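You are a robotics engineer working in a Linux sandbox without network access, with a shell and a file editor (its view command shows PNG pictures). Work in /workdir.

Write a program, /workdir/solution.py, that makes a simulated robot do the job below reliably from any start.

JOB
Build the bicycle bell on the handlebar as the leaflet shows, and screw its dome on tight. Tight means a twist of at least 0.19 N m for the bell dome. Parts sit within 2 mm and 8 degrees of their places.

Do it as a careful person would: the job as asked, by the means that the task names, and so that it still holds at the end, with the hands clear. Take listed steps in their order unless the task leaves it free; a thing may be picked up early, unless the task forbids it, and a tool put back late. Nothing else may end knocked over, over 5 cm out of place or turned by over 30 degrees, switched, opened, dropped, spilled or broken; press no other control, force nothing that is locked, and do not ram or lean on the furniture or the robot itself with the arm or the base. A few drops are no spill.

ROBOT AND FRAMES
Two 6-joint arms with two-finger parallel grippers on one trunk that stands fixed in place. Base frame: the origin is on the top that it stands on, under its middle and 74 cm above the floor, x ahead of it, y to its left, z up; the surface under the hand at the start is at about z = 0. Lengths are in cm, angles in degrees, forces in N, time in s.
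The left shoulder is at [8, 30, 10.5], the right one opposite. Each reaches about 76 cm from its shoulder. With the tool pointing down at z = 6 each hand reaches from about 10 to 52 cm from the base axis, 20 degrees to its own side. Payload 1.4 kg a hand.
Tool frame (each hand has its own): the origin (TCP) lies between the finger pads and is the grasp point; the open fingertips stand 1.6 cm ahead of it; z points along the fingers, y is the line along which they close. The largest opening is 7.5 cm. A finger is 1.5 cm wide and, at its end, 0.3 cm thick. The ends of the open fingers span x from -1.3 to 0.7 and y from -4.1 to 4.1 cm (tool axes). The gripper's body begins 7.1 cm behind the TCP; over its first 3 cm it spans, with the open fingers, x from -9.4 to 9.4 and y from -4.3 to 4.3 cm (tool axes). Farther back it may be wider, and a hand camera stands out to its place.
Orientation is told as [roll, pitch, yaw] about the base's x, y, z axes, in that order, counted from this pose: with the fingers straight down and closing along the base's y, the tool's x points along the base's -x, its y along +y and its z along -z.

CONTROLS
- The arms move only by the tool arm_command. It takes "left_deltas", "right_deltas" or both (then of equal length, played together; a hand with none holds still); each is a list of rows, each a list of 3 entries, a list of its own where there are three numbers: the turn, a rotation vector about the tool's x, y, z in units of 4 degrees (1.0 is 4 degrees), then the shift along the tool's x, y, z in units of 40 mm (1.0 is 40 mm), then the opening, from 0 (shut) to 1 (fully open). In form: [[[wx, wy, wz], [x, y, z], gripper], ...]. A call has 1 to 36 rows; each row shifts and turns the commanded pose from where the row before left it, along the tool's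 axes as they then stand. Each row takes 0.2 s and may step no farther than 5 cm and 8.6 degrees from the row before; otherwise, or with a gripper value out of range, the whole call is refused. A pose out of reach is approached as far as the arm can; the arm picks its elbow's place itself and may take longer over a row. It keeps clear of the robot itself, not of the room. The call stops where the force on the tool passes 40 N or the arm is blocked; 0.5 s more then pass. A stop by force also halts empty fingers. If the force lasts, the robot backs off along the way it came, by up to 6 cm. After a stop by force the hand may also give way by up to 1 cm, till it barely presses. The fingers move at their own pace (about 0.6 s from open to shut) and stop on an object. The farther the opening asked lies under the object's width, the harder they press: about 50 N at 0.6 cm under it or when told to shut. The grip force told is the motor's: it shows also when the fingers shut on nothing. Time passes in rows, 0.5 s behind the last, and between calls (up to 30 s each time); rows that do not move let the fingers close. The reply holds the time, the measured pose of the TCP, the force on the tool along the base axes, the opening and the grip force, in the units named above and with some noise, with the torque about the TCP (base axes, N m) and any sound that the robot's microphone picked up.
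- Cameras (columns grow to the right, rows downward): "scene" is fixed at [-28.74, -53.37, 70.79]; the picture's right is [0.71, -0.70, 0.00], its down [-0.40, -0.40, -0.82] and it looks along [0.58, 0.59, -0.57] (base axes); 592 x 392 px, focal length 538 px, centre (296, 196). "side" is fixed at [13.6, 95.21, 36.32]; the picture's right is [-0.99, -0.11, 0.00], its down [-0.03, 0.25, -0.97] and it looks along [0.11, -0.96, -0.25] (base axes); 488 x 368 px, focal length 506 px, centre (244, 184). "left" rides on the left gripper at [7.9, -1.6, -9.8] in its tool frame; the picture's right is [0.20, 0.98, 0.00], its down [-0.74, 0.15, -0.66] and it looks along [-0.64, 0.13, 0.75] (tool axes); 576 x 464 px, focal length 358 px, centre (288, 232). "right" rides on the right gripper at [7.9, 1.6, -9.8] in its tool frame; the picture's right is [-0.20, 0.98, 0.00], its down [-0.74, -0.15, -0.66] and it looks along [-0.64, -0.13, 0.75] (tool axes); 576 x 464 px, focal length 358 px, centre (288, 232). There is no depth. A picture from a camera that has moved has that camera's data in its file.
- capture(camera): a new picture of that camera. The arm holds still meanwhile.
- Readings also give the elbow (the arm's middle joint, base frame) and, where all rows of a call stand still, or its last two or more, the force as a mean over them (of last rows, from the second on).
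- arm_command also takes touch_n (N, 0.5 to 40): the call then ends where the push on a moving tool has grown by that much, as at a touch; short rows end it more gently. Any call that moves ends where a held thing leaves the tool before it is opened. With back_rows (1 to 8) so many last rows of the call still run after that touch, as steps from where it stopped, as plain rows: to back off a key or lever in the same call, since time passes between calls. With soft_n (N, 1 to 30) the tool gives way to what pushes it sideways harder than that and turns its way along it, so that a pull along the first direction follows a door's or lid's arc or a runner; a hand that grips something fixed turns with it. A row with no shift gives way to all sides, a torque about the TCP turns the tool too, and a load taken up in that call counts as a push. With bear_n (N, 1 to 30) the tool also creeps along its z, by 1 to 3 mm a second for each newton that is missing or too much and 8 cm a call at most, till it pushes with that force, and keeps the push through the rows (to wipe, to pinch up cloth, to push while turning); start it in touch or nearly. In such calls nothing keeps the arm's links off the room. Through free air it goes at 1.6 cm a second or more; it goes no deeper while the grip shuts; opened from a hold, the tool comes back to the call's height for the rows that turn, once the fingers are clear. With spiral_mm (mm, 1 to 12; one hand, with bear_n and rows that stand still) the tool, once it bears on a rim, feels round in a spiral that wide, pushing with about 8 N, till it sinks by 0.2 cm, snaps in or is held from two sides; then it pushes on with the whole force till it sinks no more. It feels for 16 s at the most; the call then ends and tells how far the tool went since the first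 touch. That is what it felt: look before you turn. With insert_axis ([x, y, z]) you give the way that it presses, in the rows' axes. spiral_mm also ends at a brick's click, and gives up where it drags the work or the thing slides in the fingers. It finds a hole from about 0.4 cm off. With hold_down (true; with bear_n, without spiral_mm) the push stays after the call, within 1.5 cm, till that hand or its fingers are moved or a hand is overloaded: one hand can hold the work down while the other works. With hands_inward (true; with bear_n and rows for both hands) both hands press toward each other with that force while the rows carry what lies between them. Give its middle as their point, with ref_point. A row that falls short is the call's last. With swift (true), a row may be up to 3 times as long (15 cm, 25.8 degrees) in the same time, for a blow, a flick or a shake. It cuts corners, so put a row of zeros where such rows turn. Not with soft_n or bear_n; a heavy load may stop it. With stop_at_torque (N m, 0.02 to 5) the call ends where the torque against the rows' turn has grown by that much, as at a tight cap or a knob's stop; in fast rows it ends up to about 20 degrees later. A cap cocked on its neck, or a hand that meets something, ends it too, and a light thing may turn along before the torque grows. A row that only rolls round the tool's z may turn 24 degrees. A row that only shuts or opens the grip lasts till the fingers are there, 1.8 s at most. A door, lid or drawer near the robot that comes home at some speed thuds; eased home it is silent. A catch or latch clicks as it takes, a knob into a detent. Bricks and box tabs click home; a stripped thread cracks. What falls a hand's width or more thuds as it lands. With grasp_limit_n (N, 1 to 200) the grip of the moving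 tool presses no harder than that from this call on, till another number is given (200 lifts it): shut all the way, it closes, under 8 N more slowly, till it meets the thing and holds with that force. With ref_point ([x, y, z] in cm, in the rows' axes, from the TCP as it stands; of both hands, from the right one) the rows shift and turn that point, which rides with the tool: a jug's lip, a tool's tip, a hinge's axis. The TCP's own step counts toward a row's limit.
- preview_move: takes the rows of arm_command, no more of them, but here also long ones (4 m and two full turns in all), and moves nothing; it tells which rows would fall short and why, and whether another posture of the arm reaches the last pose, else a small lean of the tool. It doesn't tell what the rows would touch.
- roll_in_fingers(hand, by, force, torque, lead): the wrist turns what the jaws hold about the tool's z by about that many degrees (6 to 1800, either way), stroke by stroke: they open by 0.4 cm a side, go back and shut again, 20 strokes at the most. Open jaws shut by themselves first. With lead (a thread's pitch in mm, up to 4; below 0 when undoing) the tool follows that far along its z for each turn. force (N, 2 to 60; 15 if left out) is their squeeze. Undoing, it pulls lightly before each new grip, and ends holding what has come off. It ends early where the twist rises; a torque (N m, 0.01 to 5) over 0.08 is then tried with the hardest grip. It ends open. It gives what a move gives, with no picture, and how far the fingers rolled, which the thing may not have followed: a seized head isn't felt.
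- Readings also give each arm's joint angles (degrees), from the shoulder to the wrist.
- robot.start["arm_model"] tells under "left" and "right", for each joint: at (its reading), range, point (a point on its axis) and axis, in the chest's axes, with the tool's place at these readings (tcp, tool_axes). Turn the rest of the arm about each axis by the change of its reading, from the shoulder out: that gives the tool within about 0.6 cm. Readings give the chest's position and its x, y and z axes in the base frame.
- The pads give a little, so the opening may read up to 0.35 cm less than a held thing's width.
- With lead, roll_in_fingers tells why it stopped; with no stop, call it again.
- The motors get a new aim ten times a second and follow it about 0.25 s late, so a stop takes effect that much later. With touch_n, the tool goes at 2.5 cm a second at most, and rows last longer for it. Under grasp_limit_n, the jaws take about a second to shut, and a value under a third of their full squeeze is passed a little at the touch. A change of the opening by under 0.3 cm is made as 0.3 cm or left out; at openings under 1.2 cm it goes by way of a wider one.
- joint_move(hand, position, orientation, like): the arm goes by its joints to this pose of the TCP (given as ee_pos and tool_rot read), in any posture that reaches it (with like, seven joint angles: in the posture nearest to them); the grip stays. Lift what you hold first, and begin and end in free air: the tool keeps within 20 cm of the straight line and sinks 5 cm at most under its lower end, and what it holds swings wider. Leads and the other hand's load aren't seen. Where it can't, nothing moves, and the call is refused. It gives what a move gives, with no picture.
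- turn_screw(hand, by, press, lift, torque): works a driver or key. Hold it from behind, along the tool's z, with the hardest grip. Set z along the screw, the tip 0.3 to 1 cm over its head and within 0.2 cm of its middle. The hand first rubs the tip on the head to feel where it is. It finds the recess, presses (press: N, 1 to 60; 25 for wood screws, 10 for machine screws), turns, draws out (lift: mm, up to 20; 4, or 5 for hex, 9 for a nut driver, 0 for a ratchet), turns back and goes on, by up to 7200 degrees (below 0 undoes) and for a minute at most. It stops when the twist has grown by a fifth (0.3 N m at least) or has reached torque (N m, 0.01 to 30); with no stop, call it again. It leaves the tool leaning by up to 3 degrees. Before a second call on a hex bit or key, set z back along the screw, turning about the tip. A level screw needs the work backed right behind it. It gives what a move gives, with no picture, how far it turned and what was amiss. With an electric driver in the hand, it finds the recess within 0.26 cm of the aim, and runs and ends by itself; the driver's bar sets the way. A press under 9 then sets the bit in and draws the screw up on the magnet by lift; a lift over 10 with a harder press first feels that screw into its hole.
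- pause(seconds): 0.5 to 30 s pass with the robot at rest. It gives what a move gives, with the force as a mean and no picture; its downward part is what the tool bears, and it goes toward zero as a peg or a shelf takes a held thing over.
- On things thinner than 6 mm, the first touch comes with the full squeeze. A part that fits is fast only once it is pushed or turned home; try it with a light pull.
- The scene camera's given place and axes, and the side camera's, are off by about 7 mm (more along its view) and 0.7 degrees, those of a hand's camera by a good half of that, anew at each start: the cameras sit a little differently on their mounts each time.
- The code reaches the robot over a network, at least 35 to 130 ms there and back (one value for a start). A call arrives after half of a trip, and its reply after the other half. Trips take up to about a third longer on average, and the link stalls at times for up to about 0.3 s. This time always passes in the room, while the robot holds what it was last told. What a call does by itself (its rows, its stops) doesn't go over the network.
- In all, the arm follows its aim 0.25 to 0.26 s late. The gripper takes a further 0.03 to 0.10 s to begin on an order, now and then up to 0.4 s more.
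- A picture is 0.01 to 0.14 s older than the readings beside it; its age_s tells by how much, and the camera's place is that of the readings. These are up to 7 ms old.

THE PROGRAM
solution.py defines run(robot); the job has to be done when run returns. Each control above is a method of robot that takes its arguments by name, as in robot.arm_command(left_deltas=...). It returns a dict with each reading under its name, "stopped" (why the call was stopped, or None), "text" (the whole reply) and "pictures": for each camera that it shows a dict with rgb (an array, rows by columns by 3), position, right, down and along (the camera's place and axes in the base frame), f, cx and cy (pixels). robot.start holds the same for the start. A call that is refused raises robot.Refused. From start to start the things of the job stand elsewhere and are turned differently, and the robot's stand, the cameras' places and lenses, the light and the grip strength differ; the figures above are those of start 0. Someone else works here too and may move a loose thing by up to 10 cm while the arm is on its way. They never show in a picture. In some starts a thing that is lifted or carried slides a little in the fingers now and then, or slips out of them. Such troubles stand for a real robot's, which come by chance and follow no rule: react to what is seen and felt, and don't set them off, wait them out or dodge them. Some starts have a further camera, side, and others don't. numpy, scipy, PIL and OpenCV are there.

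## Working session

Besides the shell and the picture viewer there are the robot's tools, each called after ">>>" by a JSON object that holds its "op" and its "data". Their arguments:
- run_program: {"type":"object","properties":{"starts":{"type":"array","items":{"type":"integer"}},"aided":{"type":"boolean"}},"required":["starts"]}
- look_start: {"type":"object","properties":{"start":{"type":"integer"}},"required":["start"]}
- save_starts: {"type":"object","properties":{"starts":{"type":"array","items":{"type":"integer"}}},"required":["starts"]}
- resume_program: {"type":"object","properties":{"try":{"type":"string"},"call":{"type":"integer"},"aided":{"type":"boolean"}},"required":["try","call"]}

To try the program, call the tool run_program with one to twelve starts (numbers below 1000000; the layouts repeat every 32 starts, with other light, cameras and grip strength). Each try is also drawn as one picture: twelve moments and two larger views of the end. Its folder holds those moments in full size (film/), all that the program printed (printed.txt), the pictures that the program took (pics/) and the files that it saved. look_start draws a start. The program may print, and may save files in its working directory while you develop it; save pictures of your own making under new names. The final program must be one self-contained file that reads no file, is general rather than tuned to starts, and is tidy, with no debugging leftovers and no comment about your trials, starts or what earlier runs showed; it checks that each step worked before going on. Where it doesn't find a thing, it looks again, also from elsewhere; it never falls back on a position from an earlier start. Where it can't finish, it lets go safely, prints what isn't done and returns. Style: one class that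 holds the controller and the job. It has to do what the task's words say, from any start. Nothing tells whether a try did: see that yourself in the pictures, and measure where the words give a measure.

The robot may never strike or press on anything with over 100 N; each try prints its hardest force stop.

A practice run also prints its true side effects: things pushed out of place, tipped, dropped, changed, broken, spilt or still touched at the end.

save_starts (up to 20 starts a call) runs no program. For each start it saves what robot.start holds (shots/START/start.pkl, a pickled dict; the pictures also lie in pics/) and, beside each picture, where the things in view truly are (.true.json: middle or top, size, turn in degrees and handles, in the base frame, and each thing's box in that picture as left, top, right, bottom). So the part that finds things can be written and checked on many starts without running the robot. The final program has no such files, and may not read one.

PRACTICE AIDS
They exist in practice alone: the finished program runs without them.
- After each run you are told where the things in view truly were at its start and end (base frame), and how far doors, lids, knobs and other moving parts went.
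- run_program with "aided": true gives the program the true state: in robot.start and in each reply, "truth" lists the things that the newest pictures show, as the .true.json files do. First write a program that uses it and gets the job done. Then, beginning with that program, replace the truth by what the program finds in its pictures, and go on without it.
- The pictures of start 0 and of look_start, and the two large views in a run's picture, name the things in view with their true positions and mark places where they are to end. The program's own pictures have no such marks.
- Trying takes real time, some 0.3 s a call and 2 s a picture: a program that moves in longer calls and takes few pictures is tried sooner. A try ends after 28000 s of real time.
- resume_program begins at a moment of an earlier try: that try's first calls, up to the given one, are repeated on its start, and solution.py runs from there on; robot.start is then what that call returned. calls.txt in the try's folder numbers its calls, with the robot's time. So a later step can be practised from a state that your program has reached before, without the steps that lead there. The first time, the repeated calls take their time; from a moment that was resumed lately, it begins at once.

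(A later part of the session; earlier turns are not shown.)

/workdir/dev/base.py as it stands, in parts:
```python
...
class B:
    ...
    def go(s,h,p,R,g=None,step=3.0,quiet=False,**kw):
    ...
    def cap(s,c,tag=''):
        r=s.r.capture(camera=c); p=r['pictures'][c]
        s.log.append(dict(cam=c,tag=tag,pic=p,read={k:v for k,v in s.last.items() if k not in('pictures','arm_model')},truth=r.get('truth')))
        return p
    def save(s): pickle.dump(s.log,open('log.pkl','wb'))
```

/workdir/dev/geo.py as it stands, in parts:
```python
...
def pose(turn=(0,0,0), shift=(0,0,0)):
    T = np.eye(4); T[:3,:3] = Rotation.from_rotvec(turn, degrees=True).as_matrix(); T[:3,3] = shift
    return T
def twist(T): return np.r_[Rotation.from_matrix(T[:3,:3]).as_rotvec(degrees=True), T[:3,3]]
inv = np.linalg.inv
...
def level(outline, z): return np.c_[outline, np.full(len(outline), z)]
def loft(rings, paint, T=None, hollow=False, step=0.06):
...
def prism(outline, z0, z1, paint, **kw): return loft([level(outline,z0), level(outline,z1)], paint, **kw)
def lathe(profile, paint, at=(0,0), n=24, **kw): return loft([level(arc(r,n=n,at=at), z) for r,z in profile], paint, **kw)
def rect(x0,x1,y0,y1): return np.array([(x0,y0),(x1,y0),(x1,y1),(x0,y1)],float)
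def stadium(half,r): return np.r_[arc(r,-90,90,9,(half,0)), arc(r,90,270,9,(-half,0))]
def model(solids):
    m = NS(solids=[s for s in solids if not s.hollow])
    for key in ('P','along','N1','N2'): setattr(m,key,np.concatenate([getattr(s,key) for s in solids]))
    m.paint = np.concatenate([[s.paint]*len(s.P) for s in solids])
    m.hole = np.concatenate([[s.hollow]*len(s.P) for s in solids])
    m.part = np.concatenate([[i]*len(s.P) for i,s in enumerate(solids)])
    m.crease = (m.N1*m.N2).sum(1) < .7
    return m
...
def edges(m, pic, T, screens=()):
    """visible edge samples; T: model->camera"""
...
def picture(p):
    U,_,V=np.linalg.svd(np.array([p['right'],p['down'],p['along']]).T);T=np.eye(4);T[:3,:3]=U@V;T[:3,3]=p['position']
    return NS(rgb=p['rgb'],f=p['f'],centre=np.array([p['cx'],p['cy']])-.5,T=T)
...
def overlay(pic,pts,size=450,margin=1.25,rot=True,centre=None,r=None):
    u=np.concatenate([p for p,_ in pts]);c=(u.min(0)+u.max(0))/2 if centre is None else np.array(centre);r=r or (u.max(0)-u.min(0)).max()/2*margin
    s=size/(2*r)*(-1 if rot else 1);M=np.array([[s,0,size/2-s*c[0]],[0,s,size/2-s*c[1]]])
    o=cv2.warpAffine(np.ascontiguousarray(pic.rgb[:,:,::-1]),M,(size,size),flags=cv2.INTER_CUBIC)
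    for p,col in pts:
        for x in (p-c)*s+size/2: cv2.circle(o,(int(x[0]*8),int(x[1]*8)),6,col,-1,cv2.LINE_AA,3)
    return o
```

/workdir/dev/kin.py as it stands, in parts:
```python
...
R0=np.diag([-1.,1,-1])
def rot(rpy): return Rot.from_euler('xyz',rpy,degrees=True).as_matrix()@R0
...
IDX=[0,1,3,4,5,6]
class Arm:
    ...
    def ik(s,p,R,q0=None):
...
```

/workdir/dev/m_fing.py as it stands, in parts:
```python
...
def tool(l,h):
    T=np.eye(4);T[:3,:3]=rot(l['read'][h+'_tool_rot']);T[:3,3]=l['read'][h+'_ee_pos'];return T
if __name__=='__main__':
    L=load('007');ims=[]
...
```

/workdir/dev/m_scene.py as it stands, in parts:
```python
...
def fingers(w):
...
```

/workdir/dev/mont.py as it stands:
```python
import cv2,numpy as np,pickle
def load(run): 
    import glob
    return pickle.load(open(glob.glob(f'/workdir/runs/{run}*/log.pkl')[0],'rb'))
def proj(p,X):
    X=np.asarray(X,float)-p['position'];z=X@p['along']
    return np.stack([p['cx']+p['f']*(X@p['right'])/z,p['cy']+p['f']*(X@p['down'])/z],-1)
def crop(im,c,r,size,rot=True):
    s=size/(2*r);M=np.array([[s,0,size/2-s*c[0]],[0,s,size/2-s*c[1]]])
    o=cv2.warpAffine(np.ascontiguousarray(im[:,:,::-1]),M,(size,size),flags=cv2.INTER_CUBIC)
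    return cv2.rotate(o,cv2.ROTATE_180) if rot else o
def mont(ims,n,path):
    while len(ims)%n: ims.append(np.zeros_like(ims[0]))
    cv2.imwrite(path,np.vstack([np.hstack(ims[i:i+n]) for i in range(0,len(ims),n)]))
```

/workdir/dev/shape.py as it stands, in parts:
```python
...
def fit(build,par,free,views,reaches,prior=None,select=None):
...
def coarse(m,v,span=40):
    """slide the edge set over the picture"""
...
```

View /workdir/v/a.png

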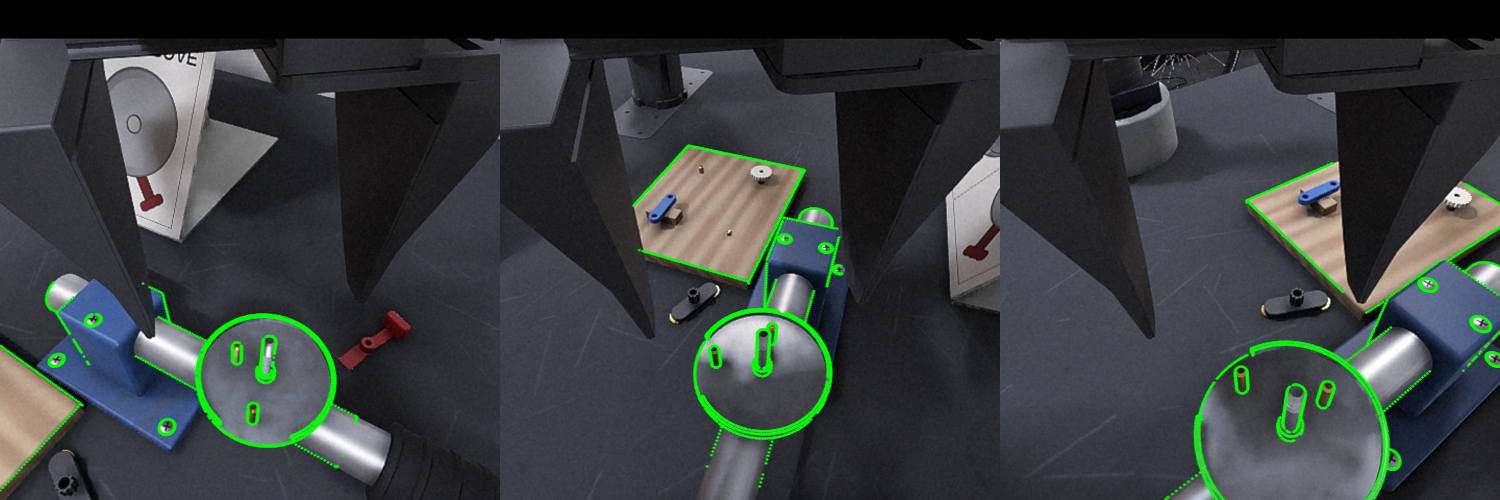

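```bash
cd /workdir/dev; cat > a1.py <<'E'
from m_scene import *
from shape import search
from kin import Arm,IDX,rot
from m_fing import tool
from scipy.optimize import least_squares
np.set_printoptions(linewidth=200,suppress=True)
L=load('005');par,Ts=pickle.load(open('scene2.pkl','rb'))
def select(m,e):
    P=m.P[e.k];a=np.degrees(np.arctan2(P[:,1],P[:,0]));a=np.where(a<-150,a+360,a);pt=m.part[e.k]
    return np.where((pt==0)&(P[:,2]>-.01)&(a>-132)&(a<170),0,1)*np.where((pt>56)&(pt<100),2,1)*(m.paint[e.k]!='grip')*np.where((m.paint[e.k]=='blue'),e.outline*.2*(P[:,2]>-6),1)*np.where(m.paint[e.k]=='wood',P[:,2]>-6.4,1)
F=fingers(7.6);views=[]
W=picture(L[5]['pic']).T@Ts[5]
for l in L[20:]:
    pic=picture(l['pic']);views.append(NS(pic=pic,T=inv(pic.T)@W,screens=[(F,inv(pic.T)@tool(l,'right'))]))
fit(build,par,[],views,[5,4,3,2,2,1.5,1.5],select=select)
Ts=Ts+[v.T for v in views]
B=pose([0,0,.96],[30.5,-6.1,7.3])
st=pickle.load(open('/workdir/shots/0/start.pkl','rb'));A=Arm(st,'right')
C=inv(tool(L[0],'right'))@picture(L[0]['pic']).T
C=Rotation.from_matrix([ (inv(tool(l,'right'))@picture(l['pic']).T)[:3,:3] for l in L]).mean().as_matrix();Cn=np.eye(4);Cn[:3,:3]=C;Cn[:3,3]=np.mean([(inv(tool(l,'right'))@picture(l['pic']).T)[:3,3] for l in L],0);print(twist(Cn))
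D=[]
for l,T in zip(L,Ts):
    Tr=picture(l['pic']).T@inv(Cn);q,_=A.ik(Tr[:3,3],Tr[:3,:3],np.array(l['read']['right_joint angles'])[IDX]);D.append((q,B@inv(T),Tr))
pickle.dump((D,Cn),open('a1.pkl','wb'))
def fk(q):
    p,R=A.fk(q);T=np.eye(4);T[:3,:3]=R;T[:3,3]=p;return T
def res(x,n=20):
    r=[]
    for q,Tc,_ in D[:n]:
        e=twist(inv(fk(q+x[:6]))@Tc@inv(Cn@pose(x[6:9],x[9:12])));r.append(e*[.3,.3,.3,1,1,1])
    return np.r_[np.ravel(r),x[6:9]*.1,x[:6]*.01]
x=least_squares(res,np.zeros(12)).x;print(x.round(2))
for i,(q,Tc,Tr) in enumerate(D):
    Tt=Tc@inv(Cn@pose(x[6:9],x[9:12]));qt,_=A.ik(Tt[:3,3],Tt[:3,:3],q)
    print(i,q.round(2),(qt-q).round(2),(Tt[:3,3]-fk(q+x[:6])[:3,3]).round(2))
E
python3 a1.py
```

```text
rms [0.3  0.3  0.29 0.29 0.29 0.28 0.31 0.32 0.3  0.31 0.3  0.32 0.3  0.32 0.32 0.3  0.3  0.3  0.3  0.3  0.31 0.31 0.3  0.32]
{}
[-29.54658037 -36.2375501   96.77714102   7.90734194   1.63141851  -9.77904319]
[-0.34  0.86 -0.5   0.96  0.8  -0.55  0.32 -0.16 -0.17  0.32 -0.22 -0.25]
0 [ 36.75  11.52  93.17  75.7   90.48 106.94] [-0.43  0.69 -0.46  1.03  0.72 -0.43] [-0.01 -0.05  0.08]
1 [ 30.55   9.81 101.53  68.    89.89 100.9 ] [-0.09  0.83 -0.74  1.23  0.98 -0.31] [-0.04  0.07  0.1 ]
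2 [36.42 18.68 83.98 76.8  89.69 71.16] [-0.38  0.6  -0.48  0.93  0.86 -0.6 ] [ 0.03 -0.04  0.13]
3 [31.4  22.13 85.77 72.13 89.9  66.67] [-0.09  0.82 -0.84  1.21  0.89 -0.48] [-0.03  0.13  0.16]
4 [ 47.1   14.72  85.94  76.68 104.75  81.61] [-0.59  0.96 -0.5   1.09  0.54 -0.84] [ 0.01 -0.11 -0.06]
5 [39.76 24.73 75.39 79.53 90.7  39.97] [-0.14  0.95 -0.9   1.13  0.98 -0.46] [0.03 0.11 0.1 ]
6 [36.44 32.57 70.85 77.03 89.93 36.33] [-0.    0.78 -0.79  1.09  1.18 -0.41] [-0.02  0.13  0.15]
7 [ 46.01  11.4   90.55  67.74 100.32  44.98] [-0.49  0.86 -0.46  1.08  0.66 -0.8 ] [-0.01 -0.1  -0.02]
8 [44.64 28.6  69.75 80.91 90.29  4.85] [-0.14  0.97 -0.81  1.04  1.02 -0.42] [0.02 0.11 0.05]
9 [44.11 37.97 62.72 79.92 89.97  4.26] [-0.22  1.15 -0.94  1.21  0.97 -0.61] [ 0.03  0.06 -0.01]
10 [45.43 10.57 91.98 63.6  91.36  5.09] [-0.46  0.92 -0.45  1.01  0.69 -0.73] [ 0.01 -0.06 -0.06]
11 [ 49.94  26.11  73.34  79.93  90.1  -29.64] [-0.48  1.05 -0.77  0.94  0.78 -0.45] [ 0.13  0.03 -0.01]
12 [ 52.56  34.9   66.91  78.46  90.14 -27.63] [-0.48  1.04 -0.64  1.08  0.88 -0.6 ] [ 0.09 -0.07 -0.05]
13 [ 44.72  11.37  91.2   65.68  81.86 -34.55] [-0.12  1.05 -0.56  1.07  0.89 -0.57] [-0.08  0.06 -0.08]
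14 [ 53.21  19.11  83.14  77.11  89.57 -66.46] [-0.45  0.7  -0.16  0.5   0.67 -0.46] [ 0.05  0.01 -0.08]
15 [ 58.62  23.96  83.23  73.08  90.32 -61.23] [-0.52  0.93 -0.27  0.84  0.89 -0.55] [ 0.08 -0.13 -0.13]
16 [ 43.84  14.03  86.98  75.4   75.85 -75.7 ] [-0.1   0.91 -0.46  0.92  0.92 -0.39] [-0.08  0.07 -0.05]
17 [  54.12   12.59   92.21   75.3    89.49 -100.69] [-0.44  0.92 -0.33  0.95  0.71 -0.42] [-0.02 -0.09 -0.11]
18 [ 60.22  11.48  99.42  68.68  90.06 -95.09] [-0.41  0.97 -0.34  1.03  0.82 -0.51] [-0.02 -0.13 -0.13]
19 [  43.86   18.28   81.36   85.73   76.44 -111.65] [-0.12  0.94 -0.78  0.85  0.91 -0.28] [0.04 0.16 0.07]
20 [39.84 26.01 74.12 80.69 90.21 39.91] [-0.12  1.04 -0.94  1.23  0.91 -0.51] [-0.02  0.11  0.07]
21 [39.82 26.03 73.93 80.71 90.21 39.9 ] [-0.08  1.06 -1.    1.29  0.96 -0.45] [-0.03  0.13  0.09]
22 [39.67 26.02 73.84 80.63 90.21 39.87] [-0.05  1.02 -1.04  1.33  1.   -0.38] [-0.03  0.13  0.12]
23 [39.55 26.26 73.02 80.76 90.21 39.89] [-0.11  0.87 -0.77  1.12  0.96 -0.47] [-0.03  0.1   0.09]
24 [39.54 26.27 73.   80.76 90.21 39.89] [-0.09  0.84 -0.72  1.09  0.98 -0.45] [-0.04  0.1   0.09]
25 [39.71 26.18 73.17 80.66 90.21 39.9 ] [-0.27  1.04 -1.04  1.34  0.98 -0.44] [0.05 0.03 0.11]
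26 [39.64 26.15 73.57 80.66 90.21 39.92] [-0.21  0.95 -0.89  1.19  0.95 -0.5 ] [0.02 0.06 0.1 ]
27 [39.69 26.14 73.84 80.67 90.2  39.95] [-0.25  0.99 -0.9   1.22  0.97 -0.48] [0.03 0.04 0.08]
28 [39.76 26.13 73.89 80.67 90.2  40.02] [-0.32  1.05 -0.97  1.3   0.96 -0.47] [0.06 0.01 0.08]
29 [39.79 26.15 73.87 80.69 90.2  40.06] [-0.34  0.97 -0.86  1.19  0.97 -0.48] [ 0.07 -0.01  0.08]
30 [39.84 26.15 73.84 80.67 90.21 40.14] [-0.38  0.98 -0.93  1.23  0.95 -0.49] [ 0.09 -0.01  0.1 ]
31 [40.02 26.2  73.49 80.75 90.2  40.29] [-0.4   0.94 -0.81  1.15  0.95 -0.5 ] [ 0.09 -0.03  0.07]
32 [40.02 26.19 73.5  80.73 90.21 40.29] [-0.39  0.96 -0.84  1.17  0.94 -0.49] [ 0.09 -0.02  0.07]
33 [39.95 26.17 73.53 80.71 90.21 40.28] [-0.32  0.93 -0.78  1.13  0.93 -0.52] [0.05 0.   0.07]
34 [39.91 26.18 73.51 80.78 90.21 40.27] [-0.28  0.86 -0.68  0.99  0.94 -0.52] [0.05 0.03 0.06]
35 [39.81 26.13 73.92 80.61 90.2  40.24] [-0.18  0.95 -0.86  1.21  0.96 -0.44] [-0.    0.07  0.09]
36 [39.84 26.11 73.92 80.69 90.2  40.24] [-0.2   0.95 -0.85  1.12  0.96 -0.45] [0.03 0.08 0.08]
37 [39.85 26.12 73.89 80.7  90.2  40.25] [-0.2   0.94 -0.82  1.11  0.98 -0.45] [0.03 0.07 0.07]
38 [39.83 26.13 73.68 80.87 90.19 40.25] [-0.22  0.93 -0.8   1.1   0.93 -0.48] [0.02 0.07 0.07]
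39 [39.83 26.04 73.53 81.04 90.2  40.24] [-0.18  1.01 -0.91  1.11  0.99 -0.42] [0.05 0.1  0.06]
40 [39.76 26.08 73.38 81.07 90.21 40.2 ] [-0.12  0.94 -0.8   1.03  0.95 -0.43] [0.01 0.13 0.06]
41 [39.78 26.06 73.4  81.02 90.21 40.21] [-0.15  1.01 -0.89  1.14  0.95 -0.42] [0.01 0.11 0.06]
42 [39.75 26.07 73.49 80.98 90.21 40.18] [-0.12  1.02 -0.93  1.22  0.96 -0.41] [-0.01  0.11  0.08]
43 [39.76 25.99 74.06 80.75 90.19 40.22] [-0.13  1.06 -1.02  1.35  0.97 -0.44] [-0.02  0.08  0.09]
```

```bash
cd /workdir
cd dev; cat > m_parts.py <<'E'
from shape import *
from kin import Arm,IDX
from m_fing import tool
np.set_printoptions(linewidth=200,suppress=True)
st=pickle.load(open('/workdir/shots/0/start.pkl','rb'));A=Arm(st,'right');_,Cn=pickle.load(open('a1.pkl','rb'))
X=np.array([-0.34,0.86,-0.5,0.96,0.8,-0.55,0.32,-0.16,-0.17,0.32,-0.22,-0.25])
def cal(l):
    pic=picture(l['pic'])
    if l['cam']=='right':
        p,R=A.fk(np.array(l['read']['right_joint angles'])[IDX]+X[:6]);T=np.eye(4);T[:3,:3]=R;T[:3,3]=p;pic.T=T@Cn@pose(X[6:9],X[9:])
    return pic
def rbox(x,y,z0,z1,c,paint,T):
    def o(x,y,c): return np.array([(x,-y+c),(x,y-c),(x-c,y),(-x+c,y),(-x,y-c),(-x,-y+c),(-x+c,-y),(x-c,-y)])
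    return loft([level(o(x-c,y-c,.01),z0),level(o(x,y,c),z0+c),level(o(x,y,c),z1-c),level(o(x-c,y-c,.01),z1)],paint,T)
def lever(p):
    Tb=pose([0,0,p['bend']])
    return model([prism(np.array([(-p['L'],-p['w0']),(0,-p['w1']),(0,p['w1']),(-p['L'],p['w0'])]),0,p['t'],'red'),
      prism(rect(0,p['px'],-p['w2'],p['w2']),0,p['t'],'red',T=Tb),
      lathe([(p['hr'],0),(p['hr'],p['hh'])],'red'),lathe([(p['r'],0),(p['r'],p['hh'])],'hole',hollow=True),
      rbox(p['pt'],p['pw'],0,p['ph'],.1,'red',Tb@pose(shift=[p['px'],0,0]))])
def bridge(p): return model([prism(stadium(1.3,p['R']),0,p['h'],'blue')]+[lathe([(p['r'],0),(p['r'],p['h'])],'hole',(x,0),hollow=True) for x in(-1.3,1.3)])
def gear(p): return model([lathe([(p['R'],p['z']),(p['R'],.8)],'ivory',n=48),lathe([(p['r'],0),(p['r'],.8)],'hole',hollow=True),lathe([(p['pr'],0),(p['pr'],p['z'])],'ivory')])
if __name__=='__main__':
    L=load('006');L5=load('005');ims=[]
    par=dict(bend=5,L=2.25,w0=.45,w1=.42,t=.22,px=3.0,w2=.33,hr=.42,hh=.8,r=.21,pt=.3,pw=.85,ph=1.4)
    views=[NS(pic=cal(l)) for l in L[14:21]+[L5[11],L5[13]]]
    for v in views: v.T=inv(v.pic.T)@pose([0,0,-27],[38.9,-9.8,0]);coarse(lever(par),v,20)
    fit(lever,par,[],views,[4,4,3,3])
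    m=fit(lever,par,[k for k in par if k!='px'],views,[4,4,3,3,3,2,2,2,1.5,1.5])
    print(np.round([twist(v.pic.T@v.T) for v in views],2))
    ims+=[overlay(v.pic,[(edges(m,v.pic,v.T).u,(0,255,0))],400) for v in views[:7:2]]
    par=dict(R=.45,h=.5,r=.21);views=[NS(pic=cal(l)) for l in L[7:14]]
    for v in views: v.T=inv(v.pic.T)@pose([0,0,-93],[18.1,7.6,2]);coarse(bridge(par),v,70)
    m=fit(bridge,par,list(par),views,[4,4,3,3,3,2,2,2,1.5,1.5])
    print(np.round([twist(v.pic.T@v.T) for v in views],2))
    ims+=[overlay(v.pic,[(edges(m,v.pic,v.T).u,(0,255,0))],400) for v in views[:7:2]]
    mont(ims,4,'/workdir/v/a.png')
E
python3 m_parts.py
```

```text
rms [1.   0.96 0.87 0.81 0.89 0.8  0.81 0.8  0.79]
{}
rms [0.26 0.27 0.29 0.28 0.25 0.25 0.26 0.28 0.25]
{'bend': -4.031, 'L': 2.425, 'w0': 0.585, 'w1': 0.536, 't': -0.005, 'w2': 0.418, 'hr': 0.502, 'hh': 0.708, 'r': 0.235, 'pt': 0.348, 'pw': 0.957, 'ph': 1.449}
[[ -1.28   0.73 -24.66  38.67 -10.72  -2.47]
 [ -0.75   0.72 -24.29  39.7  -10.9   -1.84]
 [ -0.68  -2.67 -24.28  39.16 -10.19  -2.03]
 [  1.87  -0.9  -25.01  40.18  -9.28  -1.87]
 [  0.88  -0.4  -24.41  39.2   -9.29  -2.39]
 [  2.36   1.07 -23.43  38.83  -8.25  -1.92]
 [  0.62  -0.08 -24.33  38.46  -9.09  -2.23]
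 [  1.22   0.7  -23.88  40.44  -9.5   -2.98]
 [  2.3   -0.29 -24.89  40.86  -8.77  -2.72]]
rms [0.3  0.24 0.26 0.21 0.21 0.16 0.31]
{'R': 0.459, 'h': 0.386, 'r': 0.22}
[[ -1.23  -3.25 -94.39  16.85   5.64   2.56]
 [  3.2   -6.82 -94.64  17.75   5.88   2.91]
 [  1.06  -2.08 -93.7   17.59   5.74   2.46]
 [ -1.84  -3.11 -94.22  17.94   5.79   2.81]
 [  0.5   -3.08 -93.54  18.24   6.32   2.2 ]
 [ -0.23  -2.43 -93.65  17.87   6.3    2.71]
 [  4.5   -4.17 -94.19  18.03   6.83   2.38]]
```

View /workdir/v/a.png

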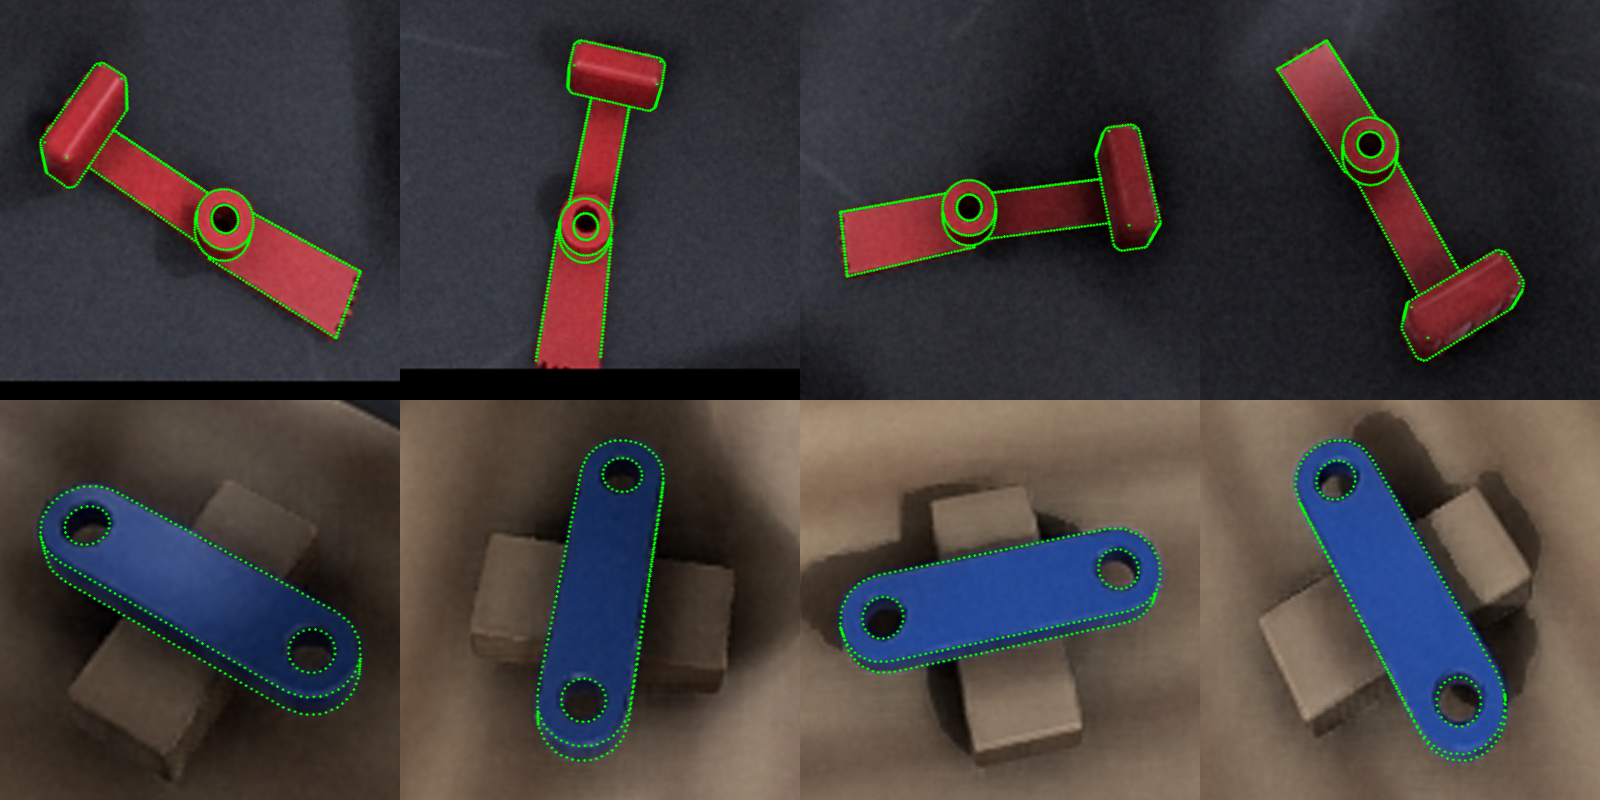

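```bash
cd /workdir; cat > solution.py <<'E'
import sys;sys.path.insert(0,'/workdir/dev')
from base import *
def orbit(b,h,c,name,z):
    A=b.arm[h]; c=np.array(c)
    a=np.degrees(np.arctan2(c[1]-A.pt[0][1],c[0]-A.pt[0][0]))
    for k,dy in enumerate([-100,-50,0,50,100]):
        Rz=rot([0,0,a+dy])@R0
        off,tilt=[((0,0,z),0),((-3.5 if z>8 else -1,0,z),-12)][k%2]
        p=np.r_[c[:2],0]+Rz@np.array(off);R=Rz@rot([0,tilt,0])
        q,m=A.ik(p,R)
        if m<1: print('skip',dy,m);continue
        b.go(h,p,R,quiet=True);b.cap(h,name);b.log[-1]['c']=c
    b.go(h,np.r_[c[:2],13],rot([0,0,a]),quiet=True)
    b.go(h,[22,A.pt[0][1]*1.2,14],rot([0,0,0]),quiet=True)
def run(robot):
    b=B(robot)
    T={t['name']:t for t in robot.start['truth']}
    b.go('left',[24,34,14],rot([0,0,0]),quiet=True)
    b.go('right',[24,-34,14],rot([0,0,0]),quiet=True)
    for n in('thumb lever','striker'):
        c=T[n]['centre'];h='left' if c[1]>3 else 'right'
        free=(c[1]>12 or c[0]<20) and c[0]<33
        if T[n]['tilt']==0 and not(free and (n=='striker' or c[2]>1)): continue
        b.go(h,[c[0]-2,c[1],14],rot([0,-10,0]),quiet=True)
        orbit(b,h,c,n,5.5 if free else 12.5)
    if abs(T['striker']['centre'][0]-18.8)<.1:
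        b.go('right',[24,-10,15],rot([0,0,45]))
        b.go('left',[19,16,19],rot([0,-50,-70]))
        for yaw,g in((45,1),(0,1),(-45,1),(90,1),(135,1),(135,.15),(90,.15),(0,.15)):
            b.go('right',[24,-10,15],rot([0,0,yaw]),g=g);b.cap('left','other')
    b.save()
E
```

```text
(no output)
```

>>> {"op": "run_program", "data": {"starts": [9,15,16,20,23,29,7], "aided": true}}

```text
start 9: the program ran to its end; ended at 35 s after 26 calls; force stops 0; side effects: none; picture: runs/008_start9/film.png
truly, at the start (base frame, cm): thumb lever middle [37.1, -1.9, 0.7], turned -112.0 degrees; gear middle [20.8, 17.8, 2.0], turned -99.0 degrees; bridge middle [13.9, 11.3, 2.2], turned -99.0 degrees; striker middle [14.4, 24.2, 0.8], turned -88.0 degrees; bell dome middle [19.1, -0.8, 1.3], turned 41.0 degrees; bell leaflet middle [56.4, 11.0, 13.3], turned -74.0 degrees; bell parts board middle [17.3, 14.3, 1.1], turned -99.0 degrees
truly, at the end (base frame, cm): thumb lever middle [37.1, -1.9, 0.7], turned -112.0 degrees; gear middle [20.8, 17.8, 2.0], turned -99.0 degrees; bridge middle [13.9, 11.3, 2.2], turned -99.0 degrees; striker middle [14.4, 24.2, 0.8], turned -88.0 degrees; bell dome middle [19.1, -0.8, 1.3], turned 41.0 degrees; bell parts board middle [17.3, 14.3, 1.1], turned -99.0 degrees; bell leaflet middle [56.4, 11.0, 13.3], turned -74.0 degrees
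skip 0 -13.075692558576876

start 15: the program ran to its end; ended at 46 s after 33 calls; force stops 0; side effects: none; picture: runs/008_start15/film.png
truly, at the start (base frame, cm): thumb lever middle [33.7, 3.8, 0.7], turned 56.0 degrees; gear middle [32.7, 16.2, 2.0], turned -85.0 degrees; bridge middle [27.5, 8.2, 2.2], turned -85.0 degrees; striker middle [18.8, -18.9, 0.7], turned -41.0 degrees; bell dome middle [18.5, -8.8, 1.3], turned -76.0 degrees; bell parts board middle [30.0, 12.0, 1.1], turned -85.0 degrees; bell leaflet middle [54.3, 6.4, 13.3], turned -100.0 degrees; blue plug middle [20.2, 65.0, 0.8], turned 0.0 degrees
truly, at the end (base frame, cm): thumb lever middle [33.7, 3.8, 0.7], turned 56.0 degrees; gear middle [32.7, 16.2, 2.0], turned -85.0 degrees; bridge middle [27.5, 8.2, 2.2], turned -85.0 degrees; striker middle [18.8, -18.9, 0.7], turned -41.0 degrees; bell dome middle [18.5, -8.8, 1.3], turned -76.0 degrees; bell parts board middle [30.0, 12.0, 1.1], turned -85.0 degrees; bell leaflet middle [54.3, 6.4, 13.3], turned -100.0 degrees
go [ 24. -10.  15.] [ 0.  0. 45.] -> [24.15, -10.02, 15.03] [0.3, -0.6, 45.1] None [-1.3, -1.3, -0.5] 7.49 24.6 []
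go [19. 16. 19.] [ -0. -50. -70.] -> [18.66, 16.09, 18.99] [-0.3, -50.0, -70.0] None [-0.4, -0.1, 1.8] 7.49 27.8 []
go [ 24. -10.  15.] [ 0.  0. 45.] -> [24.11, -10.07, 15.02] [0.2, 0.1, 45.0] None [-1.3, -1.1, -1.2] 7.49 28.7 []
go [ 24. -10.  15.] [0. 0. 0.] -> [23.88, -9.85, 15.0] [-0.4, 0.1, 0.6] None [-0.8, -1.2, -0.4] 7.49 30.8 []
go [ 24. -10.  15.] [  0.   0. -45.] -> [23.93, -10.04, 15.05] [-0.1, -0.1, -45.1] None [0.1, -0.7, -1.1] 7.49 32.9 []
go [ 24. -10.  15.] [ 0.  0. 90.] -> [24.09, -10.11, 14.96] [0.0, 0.2, 89.2] None [-0.3, 0.9, -0.2] 7.49 37.6 []
go [ 24. -10.  15.] [  0.   0. 135.] -> [23.97, -9.94, 15.05] [-0.1, 0.0, 135.3] None [0.2, -0.3, 1.3] 7.49 39.6 []
go [ 24. -10.  15.] [  0.   0. 135.] -> [23.92, -9.99, 15.03] [-0.1, -0.1, 135.3] None [1.5, 1.9, 0.9] 1.09 41.0 []
go [ 24. -10.  15.] [ 0.  0. 90.] -> [23.99, -9.96, 15.05] [0.0, -0.3, 90.4] None [-0.5, -0.9, -0.7] 1.09 43.0 []
go [ 24. -10.  15.] [0. 0. 0.] -> [24.03, -9.93, 15.09] [-0.3, 0.1, -0.1] None [-0.4, 0.4, -0.3] 1.09 46.2 []

start 16: the program ran to its end; ended at 24 s after 15 calls; force stops 0; side effects: none; picture: runs/008_start16/film.png
truly, at the start (base frame, cm): thumb lever middle [22.1, 0.7, 1.3], turned -109.0 degrees; gear middle [24.2, 13.6, 2.0], turned -110.0 degrees; bridge middle [16.1, 8.6, 2.2], turned -110.0 degrees; striker middle [35.2, 17.2, 0.7], turned 144.0 degrees; bell dome middle [25.5, -21.4, 1.3], turned 97.0 degrees; bell leaflet middle [53.3, 10.2, 13.3], turned -93.0 degrees; bell parts board middle [20.0, 10.9, 1.1], turned -110.0 degrees; blue plug middle [20.2, 65.0, 0.8], turned 0.0 degrees
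truly, at the end (base frame, cm): thumb lever middle [22.1, 0.7, 1.3], turned -109.0 degrees; gear middle [24.2, 13.6, 2.0], turned -110.0 degrees; bridge middle [16.1, 8.6, 2.2], turned -110.0 degrees; striker middle [35.2, 17.2, 0.7], turned 144.0 degrees; bell dome middle [25.5, -21.4, 1.3], turned 97.0 degrees; bell parts board middle [20.0, 10.9, 1.1], turned -110.0 degrees; blue plug middle [20.2, 65.0, 0.8], turned 0.0 degrees; white plug middle [11.2, 65.1, 0.6], turned 0.0 degrees; bell leaflet middle [53.3, 10.2, 13.3], turned -93.0 degrees

start 20: the program ran to its end; ended at 24 s after 15 calls; force stops 0; side effects: none; picture: runs/008_start20/film.png
truly, at the start (base frame, cm): thumb lever middle [36.3, 1.2, 0.7], turned 76.0 degrees; gear middle [27.9, 19.7, 2.0], turned -117.0 degrees; bridge middle [19.3, 15.6, 2.2], turned -117.0 degrees; striker middle [25.6, -0.1, 0.6], turned -121.0 degrees; bell dome middle [37.9, -35.1, 1.3], turned -120.0 degrees; bell leaflet middle [54.0, 25.8, 13.3], turned -96.0 degrees; bell parts board middle [23.4, 17.5, 1.1], turned -117.0 degrees
truly, at the end (base frame, cm): thumb lever middle [36.3, 1.2, 0.7], turned 76.0 degrees; gear middle [27.9, 19.7, 2.0], turned -117.0 degrees; bridge middle [19.3, 15.6, 2.2], turned -117.0 degrees; striker middle [25.6, -0.1, 0.6], turned -121.0 degrees; bell dome middle [37.9, -35.1, 1.3], turned -120.0 degrees; bell parts board middle [23.4, 17.5, 1.1], turned -117.0 degrees; bell leaflet middle [54.0, 25.8, 13.3], turned -96.0 degrees

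start 23: the program ran to its end; ended at 23 s after 13 calls; force stops 0; side effects: none; picture: runs/008_start23/film.png
truly, at the start (base frame, cm): thumb lever middle [34.0, -2.7, 1.1], turned 29.0 degrees; gear middle [21.5, 10.3, 2.0], turned -85.0 degrees; bridge middle [16.4, 2.2, 2.2], turned -85.0 degrees; striker middle [38.4, -12.2, 0.7], turned 52.0 degrees; bell dome middle [34.3, -31.5, 1.3], turned 85.0 degrees; bell leaflet middle [54.3, 10.0, 13.3], turned -92.0 degrees; bell parts board middle [18.9, 6.0, 1.1], turned -85.0 degrees
truly, at the end (base frame, cm): thumb lever middle [34.0, -2.7, 1.1], turned 29.0 degrees; gear middle [21.5, 10.3, 2.0], turned -85.0 degrees; bridge middle [16.4, 2.2, 2.2], turned -85.0 degrees; striker middle [38.4, -12.2, 0.7], turned 52.0 degrees; bell dome middle [34.3, -31.5, 1.3], turned 85.0 degrees; bell parts board middle [18.9, 6.0, 1.1], turned -85.0 degrees; bell leaflet middle [54.3, 10.0, 13.3], turned -92.0 degrees
skip 0 -1.5055476100354355

start 29: the program ran to its end; ended at 24 s after 15 calls; force stops 0; side effects: none; picture: runs/008_start29/film.png
truly, at the start (base frame, cm): thumb lever middle [26.3, -28.4, 0.7], turned -100.0 degrees; gear middle [32.0, 13.1, 2.0], turned -114.0 degrees; bridge middle [23.6, 8.7, 2.2], turned -114.0 degrees; striker middle [25.7, 19.2, 1.9], turned 107.0 degrees; bell dome middle [24.1, -18.4, 1.3], turned -13.0 degrees; bell parts board middle [27.6, 10.7, 1.1], turned -114.0 degrees; bell leaflet middle [54.5, -0.5, 13.3], turned -83.0 degrees
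truly, at the end (base frame, cm): thumb lever middle [26.3, -28.4, 0.7], turned -100.0 degrees; gear middle [32.0, 13.1, 2.0], turned -114.0 degrees; striker middle [25.7, 19.2, 1.9], turned 107.0 degrees; bell dome middle [24.1, -18.4, 1.3], turned -13.0 degrees; bell parts board middle [27.6, 10.7, 1.1], turned -114.0 degrees; bell leaflet middle [54.5, -0.5, 13.3], turned -83.0 degrees

start 7: the program ran to its end; ended at 23 s after 15 calls; force stops 0; side effects: none; picture: runs/008_start7/film.png
truly, at the start (base frame, cm): thumb lever middle [21.9, 23.9, 1.9], turned -26.0 degrees; gear middle [30.5, 21.7, 2.0], turned -93.0 degrees; bridge middle [24.3, 14.5, 2.2], turned -93.0 degrees; striker middle [26.9, -12.3, 0.7], turned 39.0 degrees; bell dome middle [30.9, -34.3, 1.3], turned -24.0 degrees; bell leaflet middle [58.5, 21.7, 13.3], turned -83.0 degrees; bell parts board middle [27.3, 17.8, 1.1], turned -93.0 degrees
truly, at the end (base frame, cm): thumb lever middle [21.9, 23.9, 1.9], turned -26.0 degrees; gear middle [30.5, 21.7, 2.0], turned -93.0 degrees; bridge middle [24.3, 14.5, 2.2], turned -93.0 degrees; striker middle [26.9, -12.3, 0.7], turned 39.0 degrees; bell dome middle [30.9, -34.3, 1.3], turned -24.0 degrees; bell parts board middle [27.3, 17.8, 1.1], turned -93.0 degrees; bell leaflet middle [58.5, 21.7, 13.3], turned -83.0 degrees
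```

```bash
cd /workdir; ls; ls dev runs; wc -l dev/*.py
```

```text
dev
pics
runs
shots
solution.py
start0
v
dev:
__pycache__
a1.pkl
a1.py
base.pkl
base.py
base2.pkl
geo.py
kin.py
m_base.py
m_base2.py
m_fing.py
m_fing2.py
m_parts.py
m_scene.py
m_scene2.py
matches.pkl
mont.py
scene.pkl
scene2.pkl
sfm.py
shape.py
t1.py
t2.py

runs:
002_start1
004_start0
005_start0
006_start0
007_start0
008_start15
008_start16
008_start20
008_start23
008_start29
008_start7
008_start9
   35 dev/a1.py
   31 dev/base.py
   86 dev/geo.py
   38 dev/kin.py
   35 dev/m_base.py
   20 dev/m_base2.py
   29 dev/m_fing.py
   61 dev/m_fing2.py
   37 dev/m_parts.py
   45 dev/m_scene.py
   26 dev/m_scene2.py
   14 dev/mont.py
   45 dev/sfm.py
   54 dev/shape.py
   11 dev/t1.py
   14 dev/t2.py
  581 total
```

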